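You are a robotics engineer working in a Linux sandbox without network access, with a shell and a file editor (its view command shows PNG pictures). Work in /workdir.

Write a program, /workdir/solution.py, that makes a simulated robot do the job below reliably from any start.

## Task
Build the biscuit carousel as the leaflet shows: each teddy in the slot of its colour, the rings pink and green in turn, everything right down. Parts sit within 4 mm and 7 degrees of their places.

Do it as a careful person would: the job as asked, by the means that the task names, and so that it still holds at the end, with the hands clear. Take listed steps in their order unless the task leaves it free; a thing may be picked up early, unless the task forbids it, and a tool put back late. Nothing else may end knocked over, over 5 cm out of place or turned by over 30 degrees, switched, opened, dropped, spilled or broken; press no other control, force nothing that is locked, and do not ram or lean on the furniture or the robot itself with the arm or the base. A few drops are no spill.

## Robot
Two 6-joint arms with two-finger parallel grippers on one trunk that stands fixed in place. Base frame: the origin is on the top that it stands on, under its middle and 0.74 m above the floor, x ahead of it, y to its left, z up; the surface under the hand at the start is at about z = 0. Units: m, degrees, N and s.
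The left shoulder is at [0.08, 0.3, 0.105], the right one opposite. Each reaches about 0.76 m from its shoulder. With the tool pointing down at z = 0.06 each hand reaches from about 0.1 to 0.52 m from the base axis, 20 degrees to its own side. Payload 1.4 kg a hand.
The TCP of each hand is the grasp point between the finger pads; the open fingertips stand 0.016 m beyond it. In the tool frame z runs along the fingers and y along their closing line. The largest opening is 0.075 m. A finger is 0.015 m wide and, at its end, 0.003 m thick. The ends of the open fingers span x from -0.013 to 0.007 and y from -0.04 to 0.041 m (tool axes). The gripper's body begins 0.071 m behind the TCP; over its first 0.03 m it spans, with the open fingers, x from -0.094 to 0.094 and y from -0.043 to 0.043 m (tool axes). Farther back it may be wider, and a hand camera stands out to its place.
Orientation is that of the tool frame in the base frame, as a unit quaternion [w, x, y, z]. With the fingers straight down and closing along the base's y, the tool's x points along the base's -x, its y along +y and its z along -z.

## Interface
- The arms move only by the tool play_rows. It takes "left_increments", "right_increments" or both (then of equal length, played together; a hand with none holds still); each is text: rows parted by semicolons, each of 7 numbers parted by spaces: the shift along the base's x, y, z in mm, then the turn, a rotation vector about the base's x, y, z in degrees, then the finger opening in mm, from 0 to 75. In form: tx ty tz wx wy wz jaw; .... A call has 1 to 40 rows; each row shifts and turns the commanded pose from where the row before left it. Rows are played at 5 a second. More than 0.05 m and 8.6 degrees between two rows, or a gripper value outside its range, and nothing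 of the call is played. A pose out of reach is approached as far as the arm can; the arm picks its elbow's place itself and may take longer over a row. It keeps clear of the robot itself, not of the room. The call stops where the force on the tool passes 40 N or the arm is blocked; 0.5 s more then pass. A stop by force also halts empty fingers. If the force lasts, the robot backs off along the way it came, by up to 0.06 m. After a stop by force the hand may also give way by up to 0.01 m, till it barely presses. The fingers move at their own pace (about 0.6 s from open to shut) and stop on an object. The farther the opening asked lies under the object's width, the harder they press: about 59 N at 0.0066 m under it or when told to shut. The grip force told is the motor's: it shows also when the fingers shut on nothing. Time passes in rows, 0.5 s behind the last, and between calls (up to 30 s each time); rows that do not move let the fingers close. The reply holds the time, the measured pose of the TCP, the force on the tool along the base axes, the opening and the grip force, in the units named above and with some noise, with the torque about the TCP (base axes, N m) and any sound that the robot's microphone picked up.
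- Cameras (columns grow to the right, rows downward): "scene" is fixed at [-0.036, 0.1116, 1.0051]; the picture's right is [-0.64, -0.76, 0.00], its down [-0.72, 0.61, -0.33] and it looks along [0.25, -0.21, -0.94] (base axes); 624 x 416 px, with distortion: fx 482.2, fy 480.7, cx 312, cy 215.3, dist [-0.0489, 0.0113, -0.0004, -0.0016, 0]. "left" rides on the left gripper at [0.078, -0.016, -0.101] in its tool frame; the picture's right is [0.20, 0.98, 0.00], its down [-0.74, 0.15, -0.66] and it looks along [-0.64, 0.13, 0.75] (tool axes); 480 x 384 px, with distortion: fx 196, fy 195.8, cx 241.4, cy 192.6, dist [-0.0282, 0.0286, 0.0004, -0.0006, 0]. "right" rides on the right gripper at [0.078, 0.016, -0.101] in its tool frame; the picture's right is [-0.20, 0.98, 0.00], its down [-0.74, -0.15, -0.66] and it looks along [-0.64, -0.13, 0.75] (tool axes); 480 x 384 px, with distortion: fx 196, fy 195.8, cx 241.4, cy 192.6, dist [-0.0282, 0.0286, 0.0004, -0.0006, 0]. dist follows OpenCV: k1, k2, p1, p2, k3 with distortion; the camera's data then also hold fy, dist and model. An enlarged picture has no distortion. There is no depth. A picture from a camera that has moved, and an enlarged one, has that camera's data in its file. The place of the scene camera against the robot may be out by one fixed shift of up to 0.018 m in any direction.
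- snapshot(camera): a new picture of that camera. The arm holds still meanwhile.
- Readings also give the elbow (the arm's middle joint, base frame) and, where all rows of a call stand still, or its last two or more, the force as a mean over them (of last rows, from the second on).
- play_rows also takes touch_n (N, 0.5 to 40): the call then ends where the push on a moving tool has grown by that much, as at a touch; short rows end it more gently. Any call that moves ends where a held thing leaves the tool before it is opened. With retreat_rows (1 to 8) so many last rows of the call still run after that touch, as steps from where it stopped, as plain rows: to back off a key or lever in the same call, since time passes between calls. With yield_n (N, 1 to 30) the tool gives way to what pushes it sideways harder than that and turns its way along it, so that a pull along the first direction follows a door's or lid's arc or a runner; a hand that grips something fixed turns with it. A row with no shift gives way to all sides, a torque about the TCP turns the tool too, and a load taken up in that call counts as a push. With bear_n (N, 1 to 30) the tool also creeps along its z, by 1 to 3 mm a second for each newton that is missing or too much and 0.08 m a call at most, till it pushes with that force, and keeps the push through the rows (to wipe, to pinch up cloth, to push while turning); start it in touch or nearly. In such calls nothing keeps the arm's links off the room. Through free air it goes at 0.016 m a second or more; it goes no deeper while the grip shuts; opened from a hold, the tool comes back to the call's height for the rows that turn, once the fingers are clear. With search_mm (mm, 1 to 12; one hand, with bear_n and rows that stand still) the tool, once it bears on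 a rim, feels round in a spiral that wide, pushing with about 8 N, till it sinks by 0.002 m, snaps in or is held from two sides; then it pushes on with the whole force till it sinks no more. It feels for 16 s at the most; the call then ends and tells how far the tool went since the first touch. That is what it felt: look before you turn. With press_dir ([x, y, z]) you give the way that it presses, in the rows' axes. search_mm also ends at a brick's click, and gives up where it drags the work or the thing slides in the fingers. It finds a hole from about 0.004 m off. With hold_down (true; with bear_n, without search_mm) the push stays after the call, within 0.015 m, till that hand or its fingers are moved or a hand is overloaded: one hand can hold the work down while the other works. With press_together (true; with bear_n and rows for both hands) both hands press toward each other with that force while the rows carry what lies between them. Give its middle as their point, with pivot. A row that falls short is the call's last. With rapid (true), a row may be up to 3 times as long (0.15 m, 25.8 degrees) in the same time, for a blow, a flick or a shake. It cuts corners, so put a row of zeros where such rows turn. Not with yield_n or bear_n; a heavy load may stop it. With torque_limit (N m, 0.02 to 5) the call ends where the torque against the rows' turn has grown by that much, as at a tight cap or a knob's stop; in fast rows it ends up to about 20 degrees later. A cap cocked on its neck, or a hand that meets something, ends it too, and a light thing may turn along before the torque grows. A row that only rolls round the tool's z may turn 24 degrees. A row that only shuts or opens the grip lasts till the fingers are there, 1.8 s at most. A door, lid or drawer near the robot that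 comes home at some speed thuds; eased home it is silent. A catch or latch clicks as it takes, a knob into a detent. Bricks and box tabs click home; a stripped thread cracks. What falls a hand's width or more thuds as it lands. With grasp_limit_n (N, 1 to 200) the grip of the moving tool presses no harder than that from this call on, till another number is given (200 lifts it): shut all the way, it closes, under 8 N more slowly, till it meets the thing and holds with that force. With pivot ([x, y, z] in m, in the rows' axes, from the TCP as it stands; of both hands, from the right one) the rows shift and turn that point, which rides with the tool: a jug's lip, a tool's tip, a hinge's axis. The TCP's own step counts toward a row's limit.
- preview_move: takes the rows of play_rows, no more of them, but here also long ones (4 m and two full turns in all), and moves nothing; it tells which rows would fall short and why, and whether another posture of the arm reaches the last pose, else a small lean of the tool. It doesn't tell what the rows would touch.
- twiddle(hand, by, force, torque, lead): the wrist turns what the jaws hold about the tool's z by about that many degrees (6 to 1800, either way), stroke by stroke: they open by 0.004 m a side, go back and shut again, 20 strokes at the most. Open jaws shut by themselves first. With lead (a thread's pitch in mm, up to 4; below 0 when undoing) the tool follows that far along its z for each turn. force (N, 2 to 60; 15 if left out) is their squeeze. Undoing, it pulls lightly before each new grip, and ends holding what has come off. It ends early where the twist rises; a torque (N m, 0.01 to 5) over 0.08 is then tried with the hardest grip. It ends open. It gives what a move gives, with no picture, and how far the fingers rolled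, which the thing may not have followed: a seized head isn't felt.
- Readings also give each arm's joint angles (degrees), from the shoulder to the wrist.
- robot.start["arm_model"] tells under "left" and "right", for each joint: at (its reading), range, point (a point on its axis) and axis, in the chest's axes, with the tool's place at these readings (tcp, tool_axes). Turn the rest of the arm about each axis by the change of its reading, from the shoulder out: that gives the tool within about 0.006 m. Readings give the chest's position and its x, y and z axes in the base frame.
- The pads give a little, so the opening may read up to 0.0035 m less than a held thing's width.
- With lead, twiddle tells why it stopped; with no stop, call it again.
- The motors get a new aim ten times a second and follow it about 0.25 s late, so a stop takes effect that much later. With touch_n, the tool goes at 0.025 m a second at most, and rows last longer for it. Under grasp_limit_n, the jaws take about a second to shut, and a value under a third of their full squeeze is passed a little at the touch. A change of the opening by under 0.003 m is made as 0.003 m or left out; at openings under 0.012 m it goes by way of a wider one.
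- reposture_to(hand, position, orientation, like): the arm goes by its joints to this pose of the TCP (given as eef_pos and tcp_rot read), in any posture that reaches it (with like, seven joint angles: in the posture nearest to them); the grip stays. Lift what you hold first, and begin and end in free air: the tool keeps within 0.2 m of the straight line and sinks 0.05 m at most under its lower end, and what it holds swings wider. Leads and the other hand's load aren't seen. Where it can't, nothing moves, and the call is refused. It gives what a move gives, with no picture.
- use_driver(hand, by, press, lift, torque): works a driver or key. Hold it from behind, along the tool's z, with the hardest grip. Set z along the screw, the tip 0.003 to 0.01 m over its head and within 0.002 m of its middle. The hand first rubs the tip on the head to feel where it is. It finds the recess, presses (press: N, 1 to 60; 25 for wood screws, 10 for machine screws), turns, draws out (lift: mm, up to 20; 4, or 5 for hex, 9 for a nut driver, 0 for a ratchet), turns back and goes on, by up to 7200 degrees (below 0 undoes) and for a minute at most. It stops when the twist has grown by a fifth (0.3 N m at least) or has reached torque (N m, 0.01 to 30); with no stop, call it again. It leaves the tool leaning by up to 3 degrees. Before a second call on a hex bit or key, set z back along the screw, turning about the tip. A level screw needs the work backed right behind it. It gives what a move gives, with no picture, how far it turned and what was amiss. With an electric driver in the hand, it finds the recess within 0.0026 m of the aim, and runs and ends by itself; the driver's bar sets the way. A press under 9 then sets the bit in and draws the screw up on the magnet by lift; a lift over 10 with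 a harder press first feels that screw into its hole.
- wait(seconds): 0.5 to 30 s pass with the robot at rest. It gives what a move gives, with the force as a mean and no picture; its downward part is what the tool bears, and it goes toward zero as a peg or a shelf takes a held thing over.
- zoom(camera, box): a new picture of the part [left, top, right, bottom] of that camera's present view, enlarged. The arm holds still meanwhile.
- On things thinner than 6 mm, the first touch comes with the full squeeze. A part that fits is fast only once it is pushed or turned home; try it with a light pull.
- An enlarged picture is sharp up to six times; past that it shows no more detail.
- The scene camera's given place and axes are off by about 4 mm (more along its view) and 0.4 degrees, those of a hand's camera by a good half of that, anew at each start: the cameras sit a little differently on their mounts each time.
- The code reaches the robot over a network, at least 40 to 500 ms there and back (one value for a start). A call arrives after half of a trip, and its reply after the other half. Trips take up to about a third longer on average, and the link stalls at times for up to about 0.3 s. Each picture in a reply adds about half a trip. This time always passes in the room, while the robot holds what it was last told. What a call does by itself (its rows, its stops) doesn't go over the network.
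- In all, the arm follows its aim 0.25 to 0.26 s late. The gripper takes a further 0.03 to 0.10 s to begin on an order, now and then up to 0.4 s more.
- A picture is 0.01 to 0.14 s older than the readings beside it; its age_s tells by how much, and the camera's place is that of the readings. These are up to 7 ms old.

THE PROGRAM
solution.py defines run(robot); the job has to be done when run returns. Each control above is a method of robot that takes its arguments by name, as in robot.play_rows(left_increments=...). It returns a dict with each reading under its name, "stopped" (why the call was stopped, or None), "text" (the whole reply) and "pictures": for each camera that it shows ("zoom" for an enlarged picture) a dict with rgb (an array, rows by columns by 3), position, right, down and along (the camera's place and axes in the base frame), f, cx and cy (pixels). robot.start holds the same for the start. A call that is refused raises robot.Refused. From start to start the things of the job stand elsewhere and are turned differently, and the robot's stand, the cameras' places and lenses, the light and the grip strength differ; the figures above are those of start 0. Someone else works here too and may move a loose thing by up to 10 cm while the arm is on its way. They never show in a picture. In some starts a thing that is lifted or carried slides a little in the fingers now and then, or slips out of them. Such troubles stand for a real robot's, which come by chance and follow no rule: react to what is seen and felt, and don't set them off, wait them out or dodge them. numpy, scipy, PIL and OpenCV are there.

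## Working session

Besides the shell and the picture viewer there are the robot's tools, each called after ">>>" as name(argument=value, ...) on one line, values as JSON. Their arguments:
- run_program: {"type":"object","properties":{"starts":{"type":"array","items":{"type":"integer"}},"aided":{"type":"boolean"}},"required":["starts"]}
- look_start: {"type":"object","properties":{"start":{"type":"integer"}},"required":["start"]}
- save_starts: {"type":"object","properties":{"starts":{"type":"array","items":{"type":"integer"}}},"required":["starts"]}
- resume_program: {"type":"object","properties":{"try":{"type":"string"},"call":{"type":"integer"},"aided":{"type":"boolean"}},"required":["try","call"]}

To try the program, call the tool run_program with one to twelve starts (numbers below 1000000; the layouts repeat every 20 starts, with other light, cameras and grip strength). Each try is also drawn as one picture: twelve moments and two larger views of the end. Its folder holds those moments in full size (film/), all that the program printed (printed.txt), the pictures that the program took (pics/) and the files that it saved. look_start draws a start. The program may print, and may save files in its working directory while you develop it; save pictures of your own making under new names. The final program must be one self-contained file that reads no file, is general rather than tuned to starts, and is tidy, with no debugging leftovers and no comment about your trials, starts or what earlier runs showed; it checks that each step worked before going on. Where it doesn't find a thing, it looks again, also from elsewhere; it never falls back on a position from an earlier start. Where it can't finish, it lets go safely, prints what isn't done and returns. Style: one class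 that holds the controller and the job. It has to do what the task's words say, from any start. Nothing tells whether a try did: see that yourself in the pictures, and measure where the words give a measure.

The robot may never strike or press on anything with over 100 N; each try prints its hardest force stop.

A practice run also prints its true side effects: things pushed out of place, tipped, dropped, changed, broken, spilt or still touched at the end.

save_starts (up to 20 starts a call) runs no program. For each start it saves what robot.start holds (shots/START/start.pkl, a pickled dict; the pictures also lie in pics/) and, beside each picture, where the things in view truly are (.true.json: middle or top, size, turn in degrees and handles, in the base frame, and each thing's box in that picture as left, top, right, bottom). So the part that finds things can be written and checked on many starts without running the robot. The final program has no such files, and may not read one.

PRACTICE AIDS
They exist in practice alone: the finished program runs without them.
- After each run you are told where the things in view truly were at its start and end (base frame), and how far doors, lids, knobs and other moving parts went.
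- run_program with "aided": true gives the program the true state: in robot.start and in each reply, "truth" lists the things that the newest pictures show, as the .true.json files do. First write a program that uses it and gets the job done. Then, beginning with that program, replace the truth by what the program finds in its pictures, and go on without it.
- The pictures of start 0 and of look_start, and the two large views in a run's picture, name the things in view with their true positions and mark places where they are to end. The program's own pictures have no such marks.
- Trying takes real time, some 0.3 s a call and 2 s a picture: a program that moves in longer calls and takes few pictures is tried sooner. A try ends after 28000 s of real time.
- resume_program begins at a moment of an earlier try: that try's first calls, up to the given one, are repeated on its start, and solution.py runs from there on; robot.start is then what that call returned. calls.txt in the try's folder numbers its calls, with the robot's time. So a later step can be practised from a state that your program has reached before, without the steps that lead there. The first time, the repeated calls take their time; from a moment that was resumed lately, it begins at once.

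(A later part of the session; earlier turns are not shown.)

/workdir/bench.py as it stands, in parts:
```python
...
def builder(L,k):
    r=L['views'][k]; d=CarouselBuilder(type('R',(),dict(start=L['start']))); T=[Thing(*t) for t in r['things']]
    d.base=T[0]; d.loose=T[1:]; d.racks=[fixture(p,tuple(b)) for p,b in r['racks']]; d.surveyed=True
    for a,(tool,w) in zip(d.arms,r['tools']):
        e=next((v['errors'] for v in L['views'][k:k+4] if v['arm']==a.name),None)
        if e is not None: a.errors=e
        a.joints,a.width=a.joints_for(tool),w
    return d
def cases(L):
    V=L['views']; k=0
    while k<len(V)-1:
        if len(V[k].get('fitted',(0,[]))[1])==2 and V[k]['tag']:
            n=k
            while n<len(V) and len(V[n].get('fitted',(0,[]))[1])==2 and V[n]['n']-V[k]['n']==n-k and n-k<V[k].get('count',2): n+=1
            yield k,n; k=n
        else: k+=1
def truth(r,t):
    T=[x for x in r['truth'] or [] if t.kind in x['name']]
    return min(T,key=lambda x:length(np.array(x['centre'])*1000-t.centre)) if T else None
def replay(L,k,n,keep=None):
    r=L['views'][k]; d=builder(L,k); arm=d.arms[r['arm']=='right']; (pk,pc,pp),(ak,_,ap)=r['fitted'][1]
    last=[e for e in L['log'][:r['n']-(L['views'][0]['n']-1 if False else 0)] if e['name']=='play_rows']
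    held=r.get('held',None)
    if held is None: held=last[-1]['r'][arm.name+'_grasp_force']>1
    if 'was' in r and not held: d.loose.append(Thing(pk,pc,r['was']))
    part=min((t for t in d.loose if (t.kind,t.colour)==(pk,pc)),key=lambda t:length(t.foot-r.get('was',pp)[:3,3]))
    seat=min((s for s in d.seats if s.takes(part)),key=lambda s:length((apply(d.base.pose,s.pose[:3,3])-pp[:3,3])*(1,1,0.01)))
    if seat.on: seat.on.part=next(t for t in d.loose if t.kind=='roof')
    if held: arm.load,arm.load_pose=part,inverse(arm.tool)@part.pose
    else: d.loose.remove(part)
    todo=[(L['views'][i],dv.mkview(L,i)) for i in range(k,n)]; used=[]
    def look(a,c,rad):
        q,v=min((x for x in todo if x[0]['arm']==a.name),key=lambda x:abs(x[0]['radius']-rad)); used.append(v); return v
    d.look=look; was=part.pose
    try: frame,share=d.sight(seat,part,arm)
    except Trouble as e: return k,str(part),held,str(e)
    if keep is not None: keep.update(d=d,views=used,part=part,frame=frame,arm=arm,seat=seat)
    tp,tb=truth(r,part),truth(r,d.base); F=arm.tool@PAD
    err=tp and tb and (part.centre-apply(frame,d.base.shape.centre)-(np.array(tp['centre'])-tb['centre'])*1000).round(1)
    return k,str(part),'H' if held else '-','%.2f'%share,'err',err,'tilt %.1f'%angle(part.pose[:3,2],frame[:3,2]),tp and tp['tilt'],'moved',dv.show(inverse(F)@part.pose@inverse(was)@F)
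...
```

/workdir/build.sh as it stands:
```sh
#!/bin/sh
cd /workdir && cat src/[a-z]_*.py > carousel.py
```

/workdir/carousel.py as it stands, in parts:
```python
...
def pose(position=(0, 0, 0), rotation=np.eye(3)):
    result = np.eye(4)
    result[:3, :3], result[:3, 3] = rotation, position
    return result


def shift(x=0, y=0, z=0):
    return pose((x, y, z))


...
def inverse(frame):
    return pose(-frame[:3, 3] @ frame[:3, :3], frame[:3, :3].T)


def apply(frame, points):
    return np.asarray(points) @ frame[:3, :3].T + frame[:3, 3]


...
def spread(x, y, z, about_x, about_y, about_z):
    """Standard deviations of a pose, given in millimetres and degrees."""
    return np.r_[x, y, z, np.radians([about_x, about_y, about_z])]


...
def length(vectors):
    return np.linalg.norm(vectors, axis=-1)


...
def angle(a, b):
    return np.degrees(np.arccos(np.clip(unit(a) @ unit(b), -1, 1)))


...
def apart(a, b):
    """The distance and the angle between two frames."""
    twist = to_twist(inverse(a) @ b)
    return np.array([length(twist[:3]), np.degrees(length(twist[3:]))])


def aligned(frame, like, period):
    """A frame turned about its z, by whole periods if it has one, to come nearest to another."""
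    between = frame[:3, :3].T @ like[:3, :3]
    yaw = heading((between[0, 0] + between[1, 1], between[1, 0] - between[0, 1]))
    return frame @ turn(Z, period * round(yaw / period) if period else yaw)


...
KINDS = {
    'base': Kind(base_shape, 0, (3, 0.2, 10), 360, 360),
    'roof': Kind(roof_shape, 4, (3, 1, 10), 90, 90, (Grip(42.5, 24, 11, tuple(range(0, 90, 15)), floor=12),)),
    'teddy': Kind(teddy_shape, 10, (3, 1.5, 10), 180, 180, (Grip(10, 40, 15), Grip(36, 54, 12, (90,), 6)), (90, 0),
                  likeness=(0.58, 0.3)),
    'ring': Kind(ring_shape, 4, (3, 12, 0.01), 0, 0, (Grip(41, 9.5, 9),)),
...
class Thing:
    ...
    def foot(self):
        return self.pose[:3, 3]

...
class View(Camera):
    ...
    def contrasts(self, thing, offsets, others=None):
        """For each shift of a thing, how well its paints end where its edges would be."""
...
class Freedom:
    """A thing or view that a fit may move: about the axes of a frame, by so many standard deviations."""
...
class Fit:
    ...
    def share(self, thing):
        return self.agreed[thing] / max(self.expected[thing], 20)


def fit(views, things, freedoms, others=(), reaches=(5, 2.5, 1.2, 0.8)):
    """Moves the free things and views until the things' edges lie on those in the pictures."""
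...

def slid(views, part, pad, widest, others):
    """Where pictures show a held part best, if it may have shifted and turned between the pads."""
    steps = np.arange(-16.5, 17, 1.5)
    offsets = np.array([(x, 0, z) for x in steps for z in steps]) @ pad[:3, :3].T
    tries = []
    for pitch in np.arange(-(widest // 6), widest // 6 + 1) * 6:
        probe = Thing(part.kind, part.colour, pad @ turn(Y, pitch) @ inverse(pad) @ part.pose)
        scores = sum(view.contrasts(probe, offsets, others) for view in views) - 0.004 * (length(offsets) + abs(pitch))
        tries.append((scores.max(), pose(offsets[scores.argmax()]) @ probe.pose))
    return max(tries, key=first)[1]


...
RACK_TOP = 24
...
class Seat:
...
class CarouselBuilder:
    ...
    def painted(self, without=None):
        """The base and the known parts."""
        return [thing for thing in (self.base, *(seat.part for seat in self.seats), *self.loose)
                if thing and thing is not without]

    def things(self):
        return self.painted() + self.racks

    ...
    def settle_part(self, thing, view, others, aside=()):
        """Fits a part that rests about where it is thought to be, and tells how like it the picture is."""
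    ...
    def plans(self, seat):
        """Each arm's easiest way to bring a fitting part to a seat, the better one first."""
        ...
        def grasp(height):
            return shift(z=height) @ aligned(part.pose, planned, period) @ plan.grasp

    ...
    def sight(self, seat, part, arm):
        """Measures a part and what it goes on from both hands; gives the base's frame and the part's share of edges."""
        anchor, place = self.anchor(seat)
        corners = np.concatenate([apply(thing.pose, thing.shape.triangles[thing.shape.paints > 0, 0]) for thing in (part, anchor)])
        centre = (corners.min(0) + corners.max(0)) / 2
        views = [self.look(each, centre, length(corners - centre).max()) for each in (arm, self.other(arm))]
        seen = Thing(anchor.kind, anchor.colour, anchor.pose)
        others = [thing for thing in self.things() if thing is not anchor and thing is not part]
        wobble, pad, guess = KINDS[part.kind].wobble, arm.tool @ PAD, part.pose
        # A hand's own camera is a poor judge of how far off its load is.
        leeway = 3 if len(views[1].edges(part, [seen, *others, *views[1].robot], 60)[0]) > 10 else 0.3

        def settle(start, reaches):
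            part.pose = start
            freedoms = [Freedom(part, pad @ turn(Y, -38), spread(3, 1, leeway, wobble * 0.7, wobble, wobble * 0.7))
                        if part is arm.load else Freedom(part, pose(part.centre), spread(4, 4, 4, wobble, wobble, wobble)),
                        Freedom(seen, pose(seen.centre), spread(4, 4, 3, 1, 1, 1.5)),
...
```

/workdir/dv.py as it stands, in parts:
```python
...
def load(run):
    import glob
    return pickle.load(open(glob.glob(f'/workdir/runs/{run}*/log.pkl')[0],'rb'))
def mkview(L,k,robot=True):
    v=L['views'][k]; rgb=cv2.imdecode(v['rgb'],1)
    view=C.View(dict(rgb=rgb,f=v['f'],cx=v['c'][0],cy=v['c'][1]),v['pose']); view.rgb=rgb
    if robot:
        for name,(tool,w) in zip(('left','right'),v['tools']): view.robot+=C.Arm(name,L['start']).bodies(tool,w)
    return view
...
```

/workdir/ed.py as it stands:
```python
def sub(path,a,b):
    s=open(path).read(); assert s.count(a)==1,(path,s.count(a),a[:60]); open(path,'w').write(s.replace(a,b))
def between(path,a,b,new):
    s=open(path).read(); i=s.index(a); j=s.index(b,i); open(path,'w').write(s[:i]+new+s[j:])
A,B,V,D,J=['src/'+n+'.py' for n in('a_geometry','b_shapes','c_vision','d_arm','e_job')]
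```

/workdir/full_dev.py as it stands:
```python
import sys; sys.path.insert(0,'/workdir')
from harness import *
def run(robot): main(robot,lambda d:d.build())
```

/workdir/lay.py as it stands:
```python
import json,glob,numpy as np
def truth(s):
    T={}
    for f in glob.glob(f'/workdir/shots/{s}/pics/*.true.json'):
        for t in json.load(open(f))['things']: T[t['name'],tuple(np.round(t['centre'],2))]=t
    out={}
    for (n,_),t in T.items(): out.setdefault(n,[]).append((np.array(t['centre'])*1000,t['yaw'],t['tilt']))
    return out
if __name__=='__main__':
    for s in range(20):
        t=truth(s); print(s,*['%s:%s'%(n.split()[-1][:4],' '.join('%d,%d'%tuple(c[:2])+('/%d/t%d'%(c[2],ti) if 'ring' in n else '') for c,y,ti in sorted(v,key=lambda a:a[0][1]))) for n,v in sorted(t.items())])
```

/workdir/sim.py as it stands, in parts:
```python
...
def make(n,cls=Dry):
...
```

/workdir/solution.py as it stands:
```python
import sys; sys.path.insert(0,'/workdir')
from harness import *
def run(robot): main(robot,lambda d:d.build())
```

```bash
cd /workdir; cat src/d_arm.py; sed -n 150,288p src/b_shapes.py
```

```text
# ---------------------------------------------------------------- arms

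LINKS = (shift(), shift(20, 0, 105), shift(0, 0, 264), shift(-60, 0, 245), shift(0, 0, 74), shift())
AXES = np.array([Z, Y, Y, Y, X, Z])
FLANGE = shift(44, 0, 166.3)
LOWEST, HIGHEST = np.radians([(-140, -80, 24, -86, -80, -116), (140, 110, 160, 86, 80, 116)])
DEAD_BAND, SHOULDER_DRAG = np.radians([0.22, 0.1, 0.6, 0.48, 0.42, 0.34]), np.radians(0.5) / 300
BACKLASH = np.radians(0.17)
# An arm's errors: its joints' offsets, the sag of four of them, its camera's mounting and its foot's.
USUAL_ERRORS = np.r_[np.zeros(6), np.radians([2, 2.5, 0, 5]) / 1000, np.zeros(6), spread(0, 0, 0, 0, -1, 0)]
ERROR_SPREAD = np.r_[np.radians([0.7, 0.7, 1, 2.5, 2, 3]), np.radians([1, 1.5, 1.5, 2.5]) / 1000,
                     spread(2, 2, 2, 0.25, 0.25, 0.25), spread(12, 8, 5, 0.25, 0.3, 0.01)]
WIDEST, NO_LIMIT = 75, 200
PAD = shift(z=9)
PALM = np.array([(-97, -43, -92), (8, 43, -62)])
FINGER = ((16, -5, 6, 3), (0, -15, 7, 6), (-20, -33, 8, 13), (-35, -49, 9, 20), (-48, -93, 10, 24), (-71, -93, 10, 27))


@lru_cache(None)
def gripper_shape(opening):
    """The gripper in the tool frame; a finger is given by height, back, front and thickness."""
    pieces = [hull([(x, side * (opening / 2 + y), z) for z, back, front, thick in FINGER[k:k + 2]
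                    for x in (back, front) for y in (0, thick)]) for side in (1, -1) for k in range(len(FINGER) - 1)]
    pieces += [box(*PALM.T), box((-95, -14), (-30, 30), (-166, -92))]
    return Shape(pieces, [(-15, 0, -10, 25, opening / 2 + 16, 26, 0), (-43, 0, -64, 54, opening / 2 + 27, 28, 0),
                          (-54, 0, -129, 41, 30, 37, 10), (45, 0, -103, 48, 30, 15, 10)])


@lru_cache(None)
def gripper_points(opening):
    points = gripper_shape(opening).surface(7)
    coarse = np.unique(points // 14, axis=0, return_index=True)[1]
    return np.r_[points[points[:, 2] > -40], points[coarse][points[coarse, 2] <= -40]]


@lru_cache(None)
def limb_shape(extent):
    return Shape([loft(circle(8), [(0, -30), (36, -30), (36, extent + 30), (0, extent + 30)], 'plain')],
                 [drum(38, -35, extent + 35)])


def picture_pose(picture):
    left, _, right = np.linalg.svd(np.c_[picture['right'], picture['down'], picture['along']])
    return pose(np.array(picture['position']) * 1000, left @ right)


class Arm:
    """One arm's geometry, its last readings, and the errors that lie between those and the truth."""

    def __init__(self, name, start):
        self.name, self.foot = name, np.array([60, 300 if name == 'left' else -300, 0])
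        self.errors = USUAL_ERRORS
        self.reading, self.joints, self.slack = None, None, 0
        self.width, self.squeeze = WIDEST, 0
        self.opening, self.grasp_limit = WIDEST, NO_LIMIT
        self.load = self.load_pose = self.grip = self.taken_from = None
        self.failed_at = []
        self.update(start)
        self.command, self.home = self.reading, self.joints
        self.lens = start['pictures'][name]
        self.mount = inverse(self.reading) @ picture_pose(self.lens)

    def update(self, reply):
        w, x, y, z = reply[self.name + '_tcp_rot']
        self.width, self.squeeze = reply[self.name + '_gripper_width'] * 1000, reply[self.name + '_grasp_force']
        self.read(pose(np.array(reply[self.name + '_eef_pos']) * 1000, Rotation.from_quat([x, y, z, w]).as_matrix()))

    def read(self, reading):
        joints = self.solve(reading)
        if self.joints is not None:
            self.slack = np.clip(self.slack - joints[0] + self.joints[0], -BACKLASH, BACKLASH)
        self.reading, self.joints = reading, joints
        if self.load:
            self.load.pose = self.tool @ self.load_pose

    def frames(self, joints):
        frame, result = pose(self.foot), []
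        for link, axis, joint in zip(LINKS, AXES, joints):
            frame = frame @ link @ pose(rotation=spin(axis * joint))
            result.append(frame)
        return np.array(result + [frame @ FLANGE])

    def tool_at(self, joints):
        return self.frames(joints)[-1]

    def solve(self, tool):
        """The joints for a tool pose; out of reach, the elbow comes out straight."""
        wrist = apply(tool, -FLANGE[:3, 3]) - self.foot
        swing = np.arctan2(wrist[1], wrist[0])
        axes = spin(-swing * Z) @ tool[:3, :3]
        pitch = np.arctan2(axes[0, 2], axes[2, 2]) % (2 * np.pi)
        out, up = np.hypot(*wrist[:2]) - 20 - 74 * np.sin(pitch), wrist[2] - 105 - 74 * np.cos(pitch)
        upper, fore = 264, np.hypot(60, 245)
        bend = np.arccos(np.clip((out ** 2 + up ** 2 - upper ** 2 - fore ** 2) / (2 * upper * fore), -1, 1))
        shoulder = np.arctan2(out, up) - np.arctan2(fore * np.sin(bend), upper + fore * np.cos(bend))
        elbow = bend + np.arctan2(60, 245)
        return np.array([swing, shoulder, elbow, pitch - shoulder - elbow,
                         -np.arcsin(np.clip(axes[1, 2], -1, 1)), np.arctan2(axes[1, 0], axes[1, 1])])

    def levers(self, joints):
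        """The arm of the hand's weight about each joint."""
        frames = self.frames(joints)
        moments = np.cross(apply(frames[-1], (-44, 0, -110)) - frames[:6, :3, 3], -Z)
        return np.einsum('ij,ijk,ik->i', moments, frames[:6, :3, :3], AXES)

    def dead_band(self, joints):
        """How far friction lets each joint trail its command."""
        return DEAD_BAND + np.eye(6)[1] * SHOULDER_DRAG * abs(self.levers(joints))

    def deviation(self, joints, errors):
        """True joint angles less their readings: offsets, and sag under the hand's weight."""
        return errors[:6] + np.r_[0, errors[6:10], 0] * self.levers(joints)

    def footing(self, errors):
        return pose(self.foot) @ from_twist(errors[16:]) @ pose(-self.foot)

    def true_tool(self, joints, slack=0, errors=None):
        errors = self.errors if errors is None else errors
        return self.footing(errors) @ self.tool_at(joints + self.deviation(joints, errors) + np.eye(6)[0] * slack)

    def joints_for(self, tool):
        """The readings at which the tool truly has this pose."""
        true = self.solve(inverse(self.footing(self.errors)) @ tool)
        return true - self.deviation(true - self.deviation(true, self.errors), self.errors)

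    @property
    def tool(self):
        return self.true_tool(self.joints, self.slack)

    def inward(self, tool):
        """The level direction from a tool pose to the arm's foot."""
        return unit((self.foot - tool[:3, 3]) * (1, 1, 0))

    def camera_at(self, tool, robot=()):
        return Camera(tool @ self.mount @ from_twist(self.errors[10:16]), self.lens['f'],
                      (self.lens['cx'], self.lens['cy']), self.lens['rgb'].shape[1::-1], robot)

    def bodies(self, tool, opening):
        """The gripper and the limbs as things, for a tool pose."""
        frames = self.frames(self.solve(tool))
        limbs = ((frames[1], 264), (frames[2] @ turn(Y, -13.8), 252), (frames[3], 74))
        return [Thing('arm', 'plain', tool, gripper_shape(round(opening))),
                *(Thing('arm', 'plain', frame, limb_shape(extent)) for frame, extent in limbs)]

    @property
    def holds(self):
        return self.squeeze > 0.8 and abs(self.width - self.grip.width) < 4 + self.grip.width / 20

    def load_points(self):
        return apply(self.load_pose, self.load.shape.surface(8)) if self.load else None

    def room_from_itself(self, tool):
        """How much nearer to its own upper arm the hand may come before the robot is apt to refuse."""
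        shoulder, elbow = self.frames(self.solve(tool))[1:3, :3, 3]
        column = apply(inverse(tool), np.r_[np.linspace(self.foot, shoulder, 5), np.linspace(shoulder, elbow, 12)])
        return min(cdist(column, gripper_points(WIDEST)).min() - 72, length(column - self.mount[:3, 3]).min() - 84)

    def clearance(self, tool, opening, obstacles, load=None):
        """The least distance from the hand, the forearm and the load's points (tool frame) to an obstacle."""
        frames = self.frames(self.solve(tool))
        limbs = np.r_[np.linspace(frames[2, :3, 3], frames[3, :3, 3], 7), frames[4:5, :3, 3]]
        camera = apply(tool, np.linspace(self.mount[:3, 3], (0, 0, -112), 5))
        points = gripper_points(round(opening))
        points = apply(tool, points if load is None else np.r_[points, load])
        radii = np.r_[np.full(len(limbs), 40), 18, np.full(4, 10), np.zeros(len(points))]
        spikes = abs(apply(inverse(tool), obstacles.spikes) - PALM.mean(0)) - np.ptp(PALM, axis=0) / 2
        return np.r_[obstacles.distances(np.r_[limbs, camera, points]) - radii,
                     outside(outside(spikes[:, 0], spikes[:, 1]), spikes[:, 2]) - 2].min()


def room_to_turn(joints):
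    """Degrees from the nearest joint limit, or from where the wrist comes too near the axis of the arm's swing."""
    out = 20 + (264, 252, 74) @ np.sin(np.cumsum(joints[1:4]) - np.radians((0, 13.8, 0)))
    return np.degrees(min((joints - LOWEST).min(), (HIGHEST - joints).min(), (out - 60) / 250))


    heights = np.r_[ends[0], POLE_LENGTH / 2 + pitch * np.arange(-17, 18), ends[1]]
    profile = [(0, 0), (2, 0)] + [(4.55, z) for z in heights] + [(2, POLE_LENGTH), (0, POLE_LENGTH)]

    def helix(azimuth, z):
        return ('red', 'white')[int((azimuth - (z - POLE_LENGTH / 2) * 30 / pitch) % 180 // 90)]

    return Shape([loft(circle(12), profile, helix)], [drum(4.5, 0, POLE_LENGTH)])


def meringue_shape(_):
    profile = [(0, 0), (11.3, 0), (12.2, 3), (12.1, 6.5), (11.3, 10.3), (9.2, 15), (6.4, 19.2), (0.5, 26.2), (0, 26.2)]
    return Shape([loft(circle(24), profile, 'pale')], [drum(12, 0, 13), drum(8, 13, 26)])


def roof_shape(_):
    scallops = circle(96) * (75.8 + 4.1 * abs(np.cos(np.arange(96) * np.pi / 6)))[:, None]
    pieces = [loft(scallops, [(0, 0), (1, 0), (1, ROOF_PLATE), (0, ROOF_PLATE)], 'biscuit'),
              loft(circle(48), [(45.2, ROOF_PLATE), (45.2, ROOF_PLATE + 1.2), (21.1, 12)], stripes(16)),
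              loft(circle(24), [(21.1, 12), (21.1, 33.2), (9, ROOF_HEIGHT), (4, ROOF_HEIGHT)], stripes(8))]
    bead = loft(circle(8), [(2, 0), (2.25, 1.1), (1.6, 2.5), (0, 3.1)], 'pink')
    for k in range(16):
        if k % 4 != 2:
            pieces += moved(turn(Z, 22.5 * k) @ shift(73, 0, ROOF_PLATE), bead)
    return Shape(pieces, [drum(80, 0, ROOF_PLATE), drum(45, 0, 11), drum(21, 0, 38), drum(14, 0, ROOF_HEIGHT)])


def heart_shape(_):
    stick = loft(circle(8), [(0, 0), (2, 2), (2, STICK + 2)], 'pale')
    return Shape(moved(shift(z=STICK + 17) @ UPRIGHT, *iced(HEART, 'pink', 2.5, 4)) + [stick],
                 [drum(2, 0, STICK), slab(9, 4, STICK, STICK + 9), slab(16, 4, STICK + 9, STICK + 30)])


@dataclass(frozen=True)
class Grip:
    width: float  # between the fingers
    height: float  # above the part's foot
    squeeze: float  # in newtons
    bearings: tuple = (0,)  # toward which the fingers may lean, apart from the part's own periods
    penalty: float = 0
    floor: float = 0  # height above the foot that the fingertips stay over


@dataclass(frozen=True)
class Kind:
    make_shape: object
    rest_height: float  # of its foot, where it is laid out
    leeway: tuple  # how far it may be off that height, off the vertical and off a guess at its turn
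    symmetry: int  # degrees after which it looks the same, 0 if round
    period: int  # degrees after which it fits its seat again, 0 if it always does
    grips: tuple = ()
    falls: tuple = (0,)  # tilts at which it may come to rest if it is dropped
    wobble: float = 3  # degrees by which the cameras may find it turned in the fingers
    likeness: tuple = (0.58, 0.38)  # that a picture must have with it: to be found, and to be known again
    roughness: float = 0.2  # by which its outline departs from the mesh

    @property
    def turns(self):
        return [turn(Z, yaw) for yaw in range(0, 360, self.period or 15)]


KINDS = {
    'base': Kind(base_shape, 0, (3, 0.2, 10), 360, 360),
    'roof': Kind(roof_shape, 4, (3, 1, 10), 90, 90, (Grip(42.5, 24, 11, tuple(range(0, 90, 15)), floor=12),)),
    'teddy': Kind(teddy_shape, 10, (3, 1.5, 10), 180, 180, (Grip(10, 40, 15), Grip(36, 54, 12, (90,), 6)), (90, 0),
                  likeness=(0.58, 0.3)),
    'ring': Kind(ring_shape, 4, (3, 12, 0.01), 0, 0, (Grip(41, 9.5, 9),)),
    'pole': Kind(pole_shape, 8, (0.1, 0.8, 90), 180, 0, (Grip(9, 92, 15), Grip(9, 76, 15)), (90, 0)),
    'heart': Kind(heart_shape, 8, (3, 1.5, 10), 180, 180,
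                  (Grip(8.5, STICK + 15, 15), Grip(32, STICK + 20, 9, (90,), 6)), (90,)),
    'meringue': Kind(meringue_shape, 4, (1.5, 0.5, 0.01), 0, 0, (Grip(22.7, 9, 2.6),), (0, 110),
                     wobble=1.5, likeness=(0.8, 0.65), roughness=0.45),
}


@lru_cache(None)
def shape_of(kind, colour):
    return KINDS[kind].make_shape(colour)


@dataclass(eq=False)
class Thing:
    kind: str
    colour: str
    pose: np.ndarray
    shape: Shape = None
    astray: bool = False  # it has fallen or was let go on the carousel, so it may lie anyhow

    def __post_init__(self):
        self.shape = self.shape or shape_of(self.kind, self.colour)

    def __str__(self):
        return f'{self.colour} {self.kind}'

    @property
    def centre(self):
        return apply(self.pose, self.shape.centre)

    @property
    def foot(self):
        return self.pose[:3, 3]

    @property
    def heights(self):
        return apply(self.pose, self.shape.triangles)[..., 2]

    @property
    def on_top(self):
        """Its pose, raised where that would put it into the table."""
        return shift(z=max(0, -self.heights.min())) @ self.pose


def fixture(frame, block):
    """A plain block that stands in the way."""
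    centre, half = np.array(block[:3]), np.array(block[3:6])
    return Thing('fixture', 'plain', frame, Shape([box(*zip(centre - half, centre + half))], [block]))


class Obstacles:
    """The blocks of things; an arm's are padded, as the robot keeps its arms well apart."""

    def __init__(self, things):
        frames = np.array([thing.pose @ pose(block[:3]) for thing in things for block in thing.shape.blocks])
        blocks = np.concatenate([thing.shape.blocks for thing in things])
        self.axes, self.centres = frames[:, :3, :3].astype(np.float32), frames[:, None, :3, 3].astype(np.float32)
        self.halves, self.corners = blocks[:, None, 3:6].astype(np.float32), blocks[:, 6:].astype(np.float32)
        self.padding = np.array([[25 * (thing.kind == 'arm')] for thing in things for _ in thing.shape.blocks], np.float32)
        self.spikes = (frames[:, :3, 3] + frames[:, :3, 2] * blocks[:, 5:6])[blocks[:, 4] < 9]

    def distances(self, points):
        """From each point to the nearest block; below zero inside one."""
        beyond = abs((points.astype(np.float32) - self.centres) @ self.axes) - self.halves
        across = outside(beyond[..., 0] + self.corners, beyond[..., 1] + self.corners) - self.corners
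        return (outside(across, beyond[..., 2]) - self.padding).min(0)


def outside(a, b):
    return np.sqrt(np.maximum(a, 0) ** 2 + np.maximum(b, 0) ** 2) + np.minimum(np.maximum(a, b), 0)
```

```bash
cd /workdir; export OMP_NUM_THREADS=1 OPENBLAS_NUM_THREADS=1; cat > t18.py <<'EOF'
from sim import *
d=make(16)
print([(str(p),p.foot.round()) for p in d.loose if p.kind=='ring'], d.base.foot)
print({k:v for k,v in lay.truth(16).items() if 'ring' in k})
for xy in [(106,186),(110,200),(100,170),(120,160),(130,230),(140,300),(106,420)]:
    d=make(16)
    d.loose=[p for p in d.loose if p.kind!='ring']+[Thing('ring','pink',shift(*xy,0))]
    seat=d.seats[0]
    P=d.plans(seat)
    spots=[shift(230,330,0),shift(200,250,0)]
    Q=[p for s in spots for p in d.plans(Seat('ring','pink',inverse(d.base.pose)@s,RACK_TOP))]
    print(xy,[(p.arm.name,round(p.cost),round(angle(p.grasp[:3,2],-Z))) for p in P],[(p.arm.name,round(p.cost),round(angle(p.grasp[:3,2],-Z))) for p in Q],flush=True)
EOF
timeout 500 python3 t18.py 2>&1 | head -c 3000
```

```text
[('green ring', array([241., 366.,   8.])), ('pink ring', array([281., 255.,   8.])), ('pink ring', array([281., 173.,   8.])), ('green ring', array([197., 209.,   0.])), ('pink ring', array([190., 316.,   0.]))] [325. -10.   0.]
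{'meringue': [(array([ 228., -175.,   17.]), -90.0, 0), (array([ 228., -225.,   17.]), -90.0, 0), (array([ 228., -275.,   17.]), -90.0, 0), (array([ 228., -325.,   17.]), -90.0, 0)], 'ring biscuit': [(array([241., 366.,  16.]), 135.0, 0), (array([281., 255.,  16.]), -90.0, 0), (array([281., 173.,  16.]), -90.0, 0)]}
(106, 186) [] [('left', 8, 0), ('left', 8, 0)]
(110, 200) [] [('left', 24, 0), ('left', 24, 0)]
(100, 170) [('right', 15, 45), ('left', 39, 24)] [('left', 7, 0), ('right', 17, 45), ('left', 7, 0), ('right', 16, 45)]
(120, 160) [('right', 13, 45), ('left', 22, 35)] [('left', 6, 0), ('right', 16, 45), ('left', 6, 0), ('right', 15, 45)]
(130, 230) [] []
(140, 300) [] []
(106, 420) [('left', 49, 24)] [('left', 7, 0), ('left', 7, 0)]
```

```bash
cd /workdir; export OMP_NUM_THREADS=1 OPENBLAS_NUM_THREADS=1; grep -n "Trying\|Stopping\|Error\|Not in\|SOUND\|STOPPED" runs/042_start{33,20,21,24,29,32,17,18}/dev.txt | cut -c10-170 | head -60; grep -n " sight v20[0-9]\| sight v21[0-9]" runs/042_start33/dev.txt | cut -c1-220
```

```text
start33/dev.txt:17:Trying again: the right arm stopped: out of reach.
start33/dev.txt:98:Trying again: the right arm stopped: out of reach.
start33/dev.txt:193:Trying again: the left arm stopped: out of reach.
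start33/dev.txt:329:Trying again: the base is not where it was.
start33/dev.txt:334:Trying again: the base is not where it was.
start33/dev.txt:339:Trying again: the base is not where it was.
start33/dev.txt:347:Trying again: the base is not where it was.
start21/dev.txt:362:Trying again: the pale meringue is not in the fingers.
start24/dev.txt:326:Trying again: the pale meringue is not where it was.
start17/dev.txt:17:Trying again: the pink ring is not where it was.
start17/dev.txt:359:   STOPPED stopped in row 2 (right hand): the held thing left the tool; the commanded pose is now the measured one
start17/dev.txt:360:Trying again: the right arm stopped: stopped in row 2 (right hand): the held thing left the tool; the commanded pose is now the measured one.
328:[552 t1198]  sight v203 pole 0.44/326 0.38/119; part [ 5.2 -2.3 -4.3 16.8 -1.4 27.6] base None TRUE [ 266. -151.  101.] yaw -101.0 tilt 1
333:[560 t1214]  sight v206 pole 0.43/294 0.27/119; part [ 4.5 -2.7 -3.  14.3 -1.2 23.5] base None TRUE [ 267. -149.   99.] yaw -115.0 tilt 1
338:[568 t1234]  sight v209 pole 0.41/313 0.35/150; part [ 2.8 -2.2 -2.2  9.   0.2 16. ] base None TRUE [ 270. -149.  100.] yaw -85.0 tilt 1
343:[576 t1254]  sight v212 pole 0.40/293 0.34/109; 0.73/295 0.42/108; part [ 0.1 -0.2  5.2 15.8 -0.9 22.4] base [ 0.3  1.  -1.3  0.9  1.6  0.7] TRUE [ 269. -151.  101.] yaw -130.0 tilt 1
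346:[579 t1258]  sight v214 pole 0.72/304 0.36/106; part [-0.   0.8 -0.2 -0.4 -0.   0. ] base None TRUE [ 273. -150.  100.] yaw -129.0 tilt 2
351:[588 t1285]  sight v217 pole 0.83/174 0.81/62; part [ 0.5  0.1  0.7  7.6  1.  11.7] base [-0.7  1.  -1.8 -0.2  0.3  0.3] TRUE [ 267. -150.  106.] yaw -72.0 tilt 1
354:[591 t1288]  sight v219 pole 0.82/175 0.77/61; part [-0.2 -0.1  0.  -0.3  0.3  0. ] base [-0.5  1.1 -1.7 -0.1  0.2  0.3] TRUE [ 266. -148.  101.] yaw -72.0 tilt 0
```

```bash
cd /workdir; export OMP_NUM_THREADS=1 OPENBLAS_NUM_THREADS=1; cat > t19.py <<'EOF'
import sys,numpy as np,dv,bench
from carousel import *
from copy import copy
run=sys.argv[1]; L=dv.load(run)
for k,n in bench.cases(L):
    if n-k<2 or not (int(sys.argv[2])<=k<=int(sys.argv[3])): continue
    r=L['views'][k]; d=bench.builder(L,k); (pk,pc,pp),(ak,_,ap)=r['fitted'][1]
    anchor=d.base if ak=='base' else next(t for t in d.loose if t.kind=='roof')
    others=[t for t in d.things() if t is not anchor]
    out=[]
    for reaches in ((7,4,2.5,1.2,0.8),(16,11,7,4,2,1),(22,16,11,7,4,2,1)):
        v=dv.mkview(L,k+1); p0=v.pose; c=L['views'][k+1]['centre']
        res=fit([v],[anchor],[Freedom(v,pose(c),spread(10,10,10,1,1,1))],others,reaches)
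        out.append('%.2f/%d %s'%(res.share(anchor),res.expected[anchor],(apply(v.pose@inverse(p0),c)-c).round(0)))
    print(k,pk,ak,*out,sep=' | ',flush=True)
EOF
timeout 550 python3 t19.py 042_start33 150 260 2>&1 | head -c 6000
```

```text
152 | pole | base | 0.38/92 [-12.   4.  11.] | 0.85/81 [-1.  6.  4.] | 0.86/83 [-1.  6.  4.]
154 | pole | base | 0.39/95 [-6.  5.  6.] | 0.84/83 [-2.  6.  4.] | 0.85/84 [-2.  6.  4.]
156 | pole | base | 0.50/103 [-4.  6.  6.] | 0.90/96 [-1.  7.  4.] | 0.90/96 [-1.  7.  4.]
158 | pole | base | 0.37/98 [-6.  5.  8.] | 0.88/91 [-1.  7.  4.] | 0.88/91 [-1.  7.  4.]
161 | pole | base | 0.35/96 [-5.  5.  7.] | 0.88/91 [-1.  7.  4.] | 0.89/90 [-1.  7.  4.]
164 | pole | base | 0.71/69 [ 2.  0. -0.] | 0.48/64 [ 3. -0. -8.] | 0.30/64 [ 10.  -2. -13.]
169 | pole | base | 0.64/76 [9. 3. 2.] | 0.88/78 [3. 3. 6.] | 0.88/78 [3. 3. 6.]
171 | pole | base | 0.85/75 [3. 3. 6.] | 0.87/75 [3. 3. 6.] | 0.85/75 [3. 3. 6.]
173 | pole | base | 0.38/81 [10.  3.  0.] | 0.92/77 [4. 3. 6.] | 0.92/77 [4. 3. 6.]
175 | pole | base | 0.90/73 [4. 3. 6.] | 0.88/75 [4. 3. 6.] | 0.88/75 [4. 3. 6.]
178 | pole | base | 0.92/85 [-7.  6.  6.] | 0.92/85 [-7.  6.  6.] | 0.92/84 [-7.  6.  6.]
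181 | pole | base | 0.83/65 [-1. -1.  0.] | 0.85/65 [-1. -1.  0.] | 0.86/63 [-1. -1.  0.]
186 | pole | base | 0.27/84 [-2.  3.  2.] | 0.83/71 [1. 5. 9.] | 0.81/70 [1. 5. 9.]
188 | pole | base | 0.28/82 [-4.  4.  7.] | 0.82/72 [1. 5. 9.] | 0.81/72 [1. 5. 9.]
190 | pole | base | 0.21/97 [-9.  1. 10.] | 0.78/68 [-4.  5. 12.] | 0.78/68 [-4.  5. 12.]
192 | pole | base | 0.26/74 [-6.  4.  7.] | 0.84/70 [0. 5. 9.] | 0.84/70 [0. 5. 9.]
194 | pole | base | 0.30/80 [-7.  3.  7.] | 0.79/73 [0. 5. 9.] | 0.79/73 [0. 5. 9.]
196 | pole | base | 0.30/98 [-3.  3.  6.] | 0.84/73 [1. 6. 9.] | 0.83/72 [1. 6. 9.]
198 | pole | base | 0.31/98 [-1.  4.  4.] | 0.85/73 [1. 6. 9.] | 0.86/72 [1. 6. 9.]
203 | pole | base | 0.27/77 [-9.  4.  9.] | 0.87/70 [0. 6. 9.] | 0.88/69 [0. 6. 9.]
206 | pole | base | 0.34/73 [-3.  3.  8.] | 0.89/70 [-0.  5. 10.] | 0.89/70 [-0.  5. 10.]
209 | pole | base | 0.30/79 [-6.  3. 10.] | 0.27/85 [-26.   1.  17.] | 0.13/111 [-23.   1.  13.]
212 | pole | base | 0.30/76 [-9.  3. 10.] | 0.84/70 [ 0.  5. 10.] | 0.89/70 [ 0.  5. 10.]
214 | pole | base | 0.28/76 [-8.  3. 10.] | 0.80/71 [ 0.  5. 10.] | 0.82/71 [ 0.  5. 10.]
217 | pole | base | 0.00/0 [-0.  0.  0.] | 0.00/0 [-0.  0.  0.] | 0.00/0 [-0.  0.  0.]
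219 | pole | base | 0.00/0 [-0. -0.  0.] | 0.00/0 [-0. -0.  0.] | 0.00/0 [-0. -0.  0.]
221 | pole | base | 0.00/0 [0. 0. 0.] | 0.00/0 [0. 0. 0.] | 0.00/0 [0. 0. 0.]
223 | pole | base | 0.00/0 [0. 0. 0.] | 0.00/0 [0. 0. 0.] | 0.00/0 [0. 0. 0.]
228 | roof | base | 0.73/55 [-2. -2. -2.] | 0.72/54 [-2. -2. -2.] | 0.72/54 [-2. -2. -2.]
230 | roof | base | 0.67/54 [-2. -2. -2.] | 0.67/51 [-1. -2. -2.] | 0.70/54 [-2. -2. -2.]
232 | roof | base | 0.71/58 [-2. -2. -1.] | 0.71/59 [-2. -2. -1.] | 0.71/58 [-2. -2. -1.]
234 | roof | base | 0.73/55 [-2. -2. -2.] | 0.73/55 [-2. -2. -2.] | 0.73/55 [-2. -2. -2.]
236 | roof | base | 0.69/55 [-2. -2. -2.] | 0.71/55 [-2. -2. -2.] | 0.69/55 [-2. -2. -2.]
238 | roof | base | 0.78/59 [-1. -2. -2.] | 0.78/59 [-1. -2. -2.] | 0.78/59 [-1. -2. -2.]
240 | roof | base | 0.76/59 [-1. -2. -2.] | 0.76/59 [-1. -2. -2.] | 0.76/59 [-1. -2. -2.]
245 | meringue | roof | 0.93/164 [-1. -1. -1.] | 0.93/163 [-1. -1. -1.] | 0.93/164 [-1. -1. -1.]
247 | meringue | roof | 0.93/165 [-1. -1. -0.] | 0.93/164 [-1. -1. -0.] | 0.93/164 [-1. -1. -0.]
249 | meringue | roof | 0.91/158 [-2. -2. -2.] | 0.91/158 [-2. -2. -2.] | 0.91/158 [-2. -2. -2.]
251 | meringue | roof | 0.93/160 [-2. -1. -1.] | 0.90/169 [-2. -0. -1.] | 0.91/169 [-2. -0. -1.]
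256 | meringue | roof | 0.96/182 [-1. -2.  1.] | 0.95/181 [-1. -2.  1.] | 0.95/181 [-1. -2.  1.]
258 | meringue | roof | 0.94/186 [-1. -2.  1.] | 0.93/186 [-1. -2.  1.] | 0.93/186 [-1. -2.  1.]
260 | meringue | roof | 0.89/183 [-2. -0.  0.] | 0.90/185 [-2. -0.  0.] | 0.90/183 [-2. -0.  0.]
```

```bash
cd /workdir; export OMP_NUM_THREADS=1 OPENBLAS_NUM_THREADS=1; cat > /tmp/e1.py <<'EOF'
from ed import *
sub(V,'def slid(views, part, pad, widest, others):','''def registered(view, thing, others):
    """A view's pose, shifted across its sight to where it shows a thing best."""
    steps = np.arange(-18, 18.1, 1.5)
    offsets = np.array([(x, y, 0) for x in steps for y in steps]) @ view.pose[:3, :3].T
    scores = view.contrasts(thing, offsets, others) - 0.008 * length(offsets)
    return pose(-offsets[scores.argmax()]) @ view.pose


def slid(views, part, pad, widest, others):''')
sub(J,"""        wobble, pad, guess = KINDS""","""        views[1].pose = registered(views[1], seen, [part, *others])
        wobble, pad, guess = KINDS""")
EOF
PYTHONPATH=. python3 /tmp/e1.py; ./build.sh; cat > t20.py <<'EOF'
import sys,numpy as np,dv,bench,carousel as C
from carousel import *
reg=C.registered
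for run in sys.argv[2:]:
  L=dv.load(run); print(run)
  for i,(k,n) in enumerate(bench.cases(L)):
    if n-k<2 or i%int(sys.argv[1]): continue
    out=[]
    for on in (0,1):
        sh=[0]
        def r(v,t,o):
            p=reg(v,t,o) if on else v.pose; sh[0]=length(p[:3,3]-v.pose[:3,3]); return p
        C.registered=r
        res=bench.replay(L,k,n)
        out.append((res,sh[0]))
    a,b=out[0][0],out[1][0]
    e=lambda x: (x[3],x[5]) if len(x)>4 else x[3]
    same=len(a)>4 and len(b)>4 and abs(float(a[3])-float(b[3]))<0.05 and (a[5] is None or length(a[5]-b[5])<0.7)
    if not same: print(k,a[1],a[2],e(a),'->',e(b),'shift %.0f'%out[1][1],flush=True)
    else: print('=%.0f'%out[1][1],end=' ',flush=True)
EOF
(timeout 560 python3 t20.py 3 042_start21 042_start24 042_start18 042_start17 > o1.txt 2>&1 &); timeout 560 python3 t20.py 1 042_start33 2>&1 | head -c 7000; sleep 10; echo; head -c 5000 o1.txt
```

```text
042_start33
=0 =0 =0 =0 =8 =8 =7 =8 =2 =1 =1 =3 =1 =2 =2 =2 =7 =7 =8 =7 =1 =2 =2 =1 =0 =0 =2 =1 =5 =5 =5 =5 =9 =9 145 pink teddy H ('0.86', array([ 0.2, -1.5, -1.2])) -> ('0.85', array([ 0. ,  0.1, -0.4])) shift 9
=9 =11 =11 =9 =9 =9 =0 169 red pole H ('0.66', array([ 2. , -0.5, -1.1])) -> ('0.65', array([ 1.8, -0.4, -1.9])) shift 12
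171 red pole H ('0.68', array([ 2. , -1. , -1.6])) -> ('0.66', array([ 1.2, -0.5, -1.9])) shift 12
173 red pole H ('0.59', array([-1. , -0.8, -2.5])) -> ('0.64', array([ 0.1, -0.5, -2. ])) shift 12
175 red pole - ('0.00', array([1.3, 2. , 0.9])) -> ('0.00', array([ 3. , -1. , -1.1])) shift 12
=8 181 red pole - ('0.00', array([-1.7,  0.1,  1.7])) -> ('0.00', array([-1.8,  1. ,  1.3])) shift 2
186 red pole H ('0.75', array([ 0.3, -0.2, -2.8])) -> ('0.76', array([-0.4, -0. , -1.4])) shift 14
188 red pole H ('0.50', array([-2.4,  3.3, -9.1])) -> ('0.77', array([-0.6,  0.2, -1.8])) shift 14
190 red pole H ('0.79', array([ 2. , -3.6, -9.1])) -> ('0.79', array([-1.2,  0.6, -9.2])) shift 15
192 red pole H ('0.74', array([ 0.6, -0.6, -3.6])) -> ('0.73', array([-0.1, -0.1, -1.3])) shift 14
194 red pole H ('0.45', array([-3. ,  3.8, -3.6])) -> ('0.75', array([-0.4,  0. , -1. ])) shift 14
196 red pole H ('0.50', array([-3.5,  4.6, -3.9])) -> ('0.82', array([-1. ,  0.8, -4.4])) shift 14
=14 203 red pole H ('0.41', array([-4.1,  2.9, -0.4])) -> ('0.72', array([-0. ,  0. , -1.1])) shift 14
206 red pole True the base is not where it was -> ('0.76', array([ 0.3,  0.5, -0.2])) shift 15
209 red pole True the base is not where it was -> ('0.72', array([-0.4, -0.2, -1.1])) shift 15
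212 red pole H ('0.75', array([ 0.5, -2.8, -5.7])) -> ('0.71', array([ 0.3,  0.4, -0. ])) shift 15
214 red pole True the base is not where it was -> ('0.73', array([0. , 0.4, 0. ])) shift 15
=0 =0 =0 =0 =0 =0 =0 =0 =0 =0 =0 =2 =2 =3 =2 =2 =2 =0 =2 =2 =2 271 pale meringue H ('0.87', array([ 0.3,  1.9, -0.9])) -> ('0.89', array([-0.9,  1.7,  0.2])) shift 2
=5 =3 =1 =1 =3 =1 =2 =2 =2 
042_start21
=1 =2 =2 =1 =0 =0 =1 =2 =3 =3 =5 =5 =5 =5 =3 =2 =2 =7 =0 =5 =0 =0 =2 =2 =2 =2 =1 =2 042_start24
=2 =2 =2 =2 =2 =2 =2 =2 =3 =3 127 yellow teddy H ('0.68', array([ 0.2,  0.9, -0.7])) -> ('0.66', array([ 1.1,  1.9, -1.3])) shift 3
=3 =3 151 red pole - ('0.00', array([-2.3, -0.4,  0.3])) -> ('0.00', array([-1.4, -1.1, -0.9])) shift 3
=1 =2 =3 =2 =0 =3 =0 =1 =3 =1 =3 =3 =3 265 pink heart H ('0.76', None) -> ('0.53', None) shift 3
=2 042_start18
=3 =3 =0 =3 =0 =0 =0 =1 109 green teddy H ('0.48', array([-1. , -2.3, -4.9])) -> ('0.51', array([ 0.1, -0.8, -1. ])) shift 2
115 green teddy - ('0.00', array([-0.6,  2.3,  0.2])) -> ('0.00', array([ 0.8,  1.6, -2.3])) shift 3
=4 =4 =4 148 red pole - ('0.00', array([-2.6,  4.4, -1.2])) -> ('0.00', array([-0.3,  2.3, -1.1])) shift 5
=2 =2 =2 =2 =0 =1 =3 =8 =2 =3 =3 =0 042_start17
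=0 =0 =1 =3 =2 =3 =1 =2 =1 =1 =1 =1 =3 =3 =0 =2 =3 =1 =1 =2 =2 =2 =1 =1 
```

```bash
cd /workdir; export OMP_NUM_THREADS=1 OPENBLAS_NUM_THREADS=1; sed -i "/if 'was' in r and not held: d.loose.append/d" bench.py; sed -i "s/    else: d.loose.remove(part)//" bench.py; cat > t21.py <<'EOF'
import sys,numpy as np,dv,bench,carousel as C
from carousel import *
for run in sys.argv[1:]:
  L=dv.load('042_start'+run+'/'[:0]); print(run)
  for i,(k,n) in enumerate(bench.cases(L)):
    if n-k<2 or L['views'][k]['fitted'][1][0][0]!='heart': continue
    keep={}; r=bench.replay(L,k,n,keep)
    if len(r)<5: print('  ',r); continue
    seat,part,frame=keep['seat'],keep['part'],keep['frame']; m=pose(part.shape.centre)
    print('  ',k,r[2],r[3],r[6],'foot',apply(inverse(frame@seat.pose),part.foot).round(1),'off',apart(aligned(frame@seat.pose,part.pose,180)@m,part.pose@m).round(1))
  for k,v in enumerate(L['views']):
    f=v.get('fitted',(0,[]))[1]
    if len(f)==1 and f[0][0]=='heart':
        d=bench.builder(L,k); view=dv.mkview(L,k); t=Thing(*f[0]); others=[o for o in d.painted() if o.kind!='heart']
        print('   like',k,'%.2f'%d.settle_part(t,view,others),end='')
  print(flush=True)
EOF
(timeout 560 python3 t21.py 20 21 24 26 > o1.txt 2>&1 &); timeout 560 python3 t21.py 29 32 33 17 18 2>&1 | head -c 7000; sleep 3; echo; head -c 5000 o1.txt
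```

```text
29
   277 H 0.66 tilt 1.6 foot [ 2.5  1.1 33.7] off [33.9  5.7]
   279 H 0.67 tilt 2.6 foot [-3.2  0.4 23.9] off [23.9  2.8]
   281 H 0.63 tilt 3.4 foot [-4.1  0.1  0.5] off [2.5 3.6]
   283 - 0.65 tilt 1.3 foot [-0.3  0.5  0.6] off [0.9 1.7]
   like 32 0.82   like 274 0.75   like 275 0.67   like 276 0.57
32
   242 H 0.82 tilt 1.6 foot [-0.1  0.3 32.1] off [32.1  1.7]
   244 H 0.75 tilt 3.1 foot [-2.1  0.7 23.8] off [23.7  3.2]
   246 H 0.72 tilt 1.6 foot [0.2 0.  0.9] off [1.3 1.8]
   248 - 0.74 tilt 3.9 foot [-0.3  0.1  0.4] off [1.8 4.5]
   like 27 0.81   like 239 0.74   like 240 0.70   like 241 0.67
33
   289 H 0.68 tilt 2.1 foot [ 2.2  0.4 30.9] off [30.9  4.3]
   291 H 0.75 tilt 0.5 foot [ 1.  -1.  22.6] off [22.7  1.2]
   293 H 0.62 tilt 1.4 foot [-0.2  0.3  0.4] off [0.6 1.6]
   295 - 0.66 tilt 5.0 foot [-0.8  0.2  0.5] off [1.9 5. ]
   like 29 0.65   like 286 0.71   like 287 0.67   like 288 0.60
17
   260 H 0.64 tilt 0.8 foot [ 0.9 -3.3 32.9] off [33.1  0.8]
   262 H 0.74 tilt 3.2 foot [-2.9  1.4 22.3] off [22.4  3.7]
   264 H 0.74 tilt 5.6 foot [-3.6 -3.3 17.5] off [17.5  6.2]
   266 H 0.65 tilt 0.9 foot [ 0.5 -0.  28.2] off [28.2  2.7]
   268 H 0.71 tilt 4.8 foot [-4.  -0.6 21.4] off [21.3  4.9]
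   270 H 0.62 tilt 6.2 foot [-0.8 -3.   2. ] off [2.4 6.4]
   272 - 0.67 tilt 4.5 foot [-0.2  0.8  0.6] off [1.8 5.1]
   like 31 0.69   like 257 0.78   like 258 0.79   like 259 0.76
18
   247 H 0.75 tilt 1.0 foot [ 2.3 -0.6 27.8] off [27.8  2.7]
   249 H 0.74 tilt 0.4 foot [ 0.5  0.4 23.6] off [23.6  0.9]
   251 H 0.74 tilt 0.7 foot [-0.2 -0.   0.5] off [0.6 0.9]
   253 - 0.78 tilt 5.2 foot [-0.8  0.   0.7] off [2.3 5.5]
   like 28 0.74   like 244 0.73   like 245 0.62   like 246 0.57

20
   243 H 0.77 tilt 0.6 foot [-0.8  0.8 29.2] off [29.2  1.4]
   245 H 0.76 tilt 1.0 foot [ 0.7  0.3 22.8] off [22.8  1.8]
   247 H 0.71 tilt 0.3 foot [ 0.6 -0.6  1.1] off [1.4 0.7]
   249 - 0.74 tilt 4.5 foot [-0.6  0.   0.5] off [2.  4.6]
   like 28 0.66   like 240 0.76   like 241 0.65   like 242 0.65
21
   255 H 0.74 tilt 2.3 foot [ 4.1  0.7 34.4] off [34.5  2.7]
   257 H 0.78 tilt 4.3 foot [ 4.   2.3 22.2] off [22.3  4.5]
   259 H 0.82 tilt 5.5 foot [ 5.4  0.3 17.2] off [17.3  5.5]
   261 H 0.80 tilt 5.7 foot [ 6.   1.7 27.5] off [27.5  5.7]
   263 H 0.81 tilt 5.6 foot [ 6.1  0.  23.9] off [24.   5.6]
   265 H 0.75 tilt 4.3 foot [ 3.8 -0.5 17.4] off [17.4  4.4]
   267 H 0.76 tilt 3.8 foot [ 4.7  0.4 27.4] off [27.5  3.8]
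   269 H 0.79 tilt 6.7 foot [ 7.6 -0.3 17.9] off [18.2  6.8]
   271 H 0.57 tilt 2.1 foot [1.1 0.5 2.3] off [2.4 2.1]
   273 - 0.71 tilt 5.1 foot [-0.1 -0.3  0.6] off [2.4 6.2]
   like 28 0.76   like 252 0.74   like 253 0.64   like 254 0.59
24
   247 H 0.74 tilt 2.3 foot [ 6.4  0.1 30.6] off [31.   3.8]
   249 H 0.77 tilt 4.7 foot [ 4.5  2.7 19.7] off [19.8  4.7]
   251 H 0.73 tilt 4.5 foot [ 6.1  0.8 16.4] off [16.7  4.6]
   253 H 0.76 tilt 3.8 foot [ 7.6  1.2 29.7] off [30.2  4. ]
   255 H 0.78 tilt 3.9 foot [ 2.9 -3.1 27.2] off [27.3  3.9]
   257 H 0.70 tilt 3.8 foot [ 4.4  2.  16.2] off [16.5  4. ]
   259 H 0.78 tilt 4.4 foot [ 4.7  1.7 24.2] off [24.3  4.6]
   261 H 0.74 tilt 4.5 foot [ 5.4  1.2 23.8] off [24.   4.5]
   263 H 0.70 tilt 4.4 foot [ 3.6 -0.9 17.1] off [17.1  4.5]
   265 H 0.53 tilt 10.4 foot [-8.9 -1.3 29.6] off [29.3 10.4]
   267 H 0.79 tilt 4.6 foot [ 5.1  0.5 22.5] off [22.6  4.7]
   269 H 0.66 tilt 4.0 foot [0.8 0.2 0.3] off [1.3 4. ]
   271 - 0.67 tilt 4.7 foot [ 0.5 -0.1  0.5] off [1.9 5.7]
   like 29 0.73   like 244 0.74   like 245 0.71   like 246 0.65
```

```bash
cd /workdir; ./build.sh; cp full_dev.py solution.py; rm -rf src_043; cp -r src src_043; python3 -c "import harness"
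```

```text
(no output)
```

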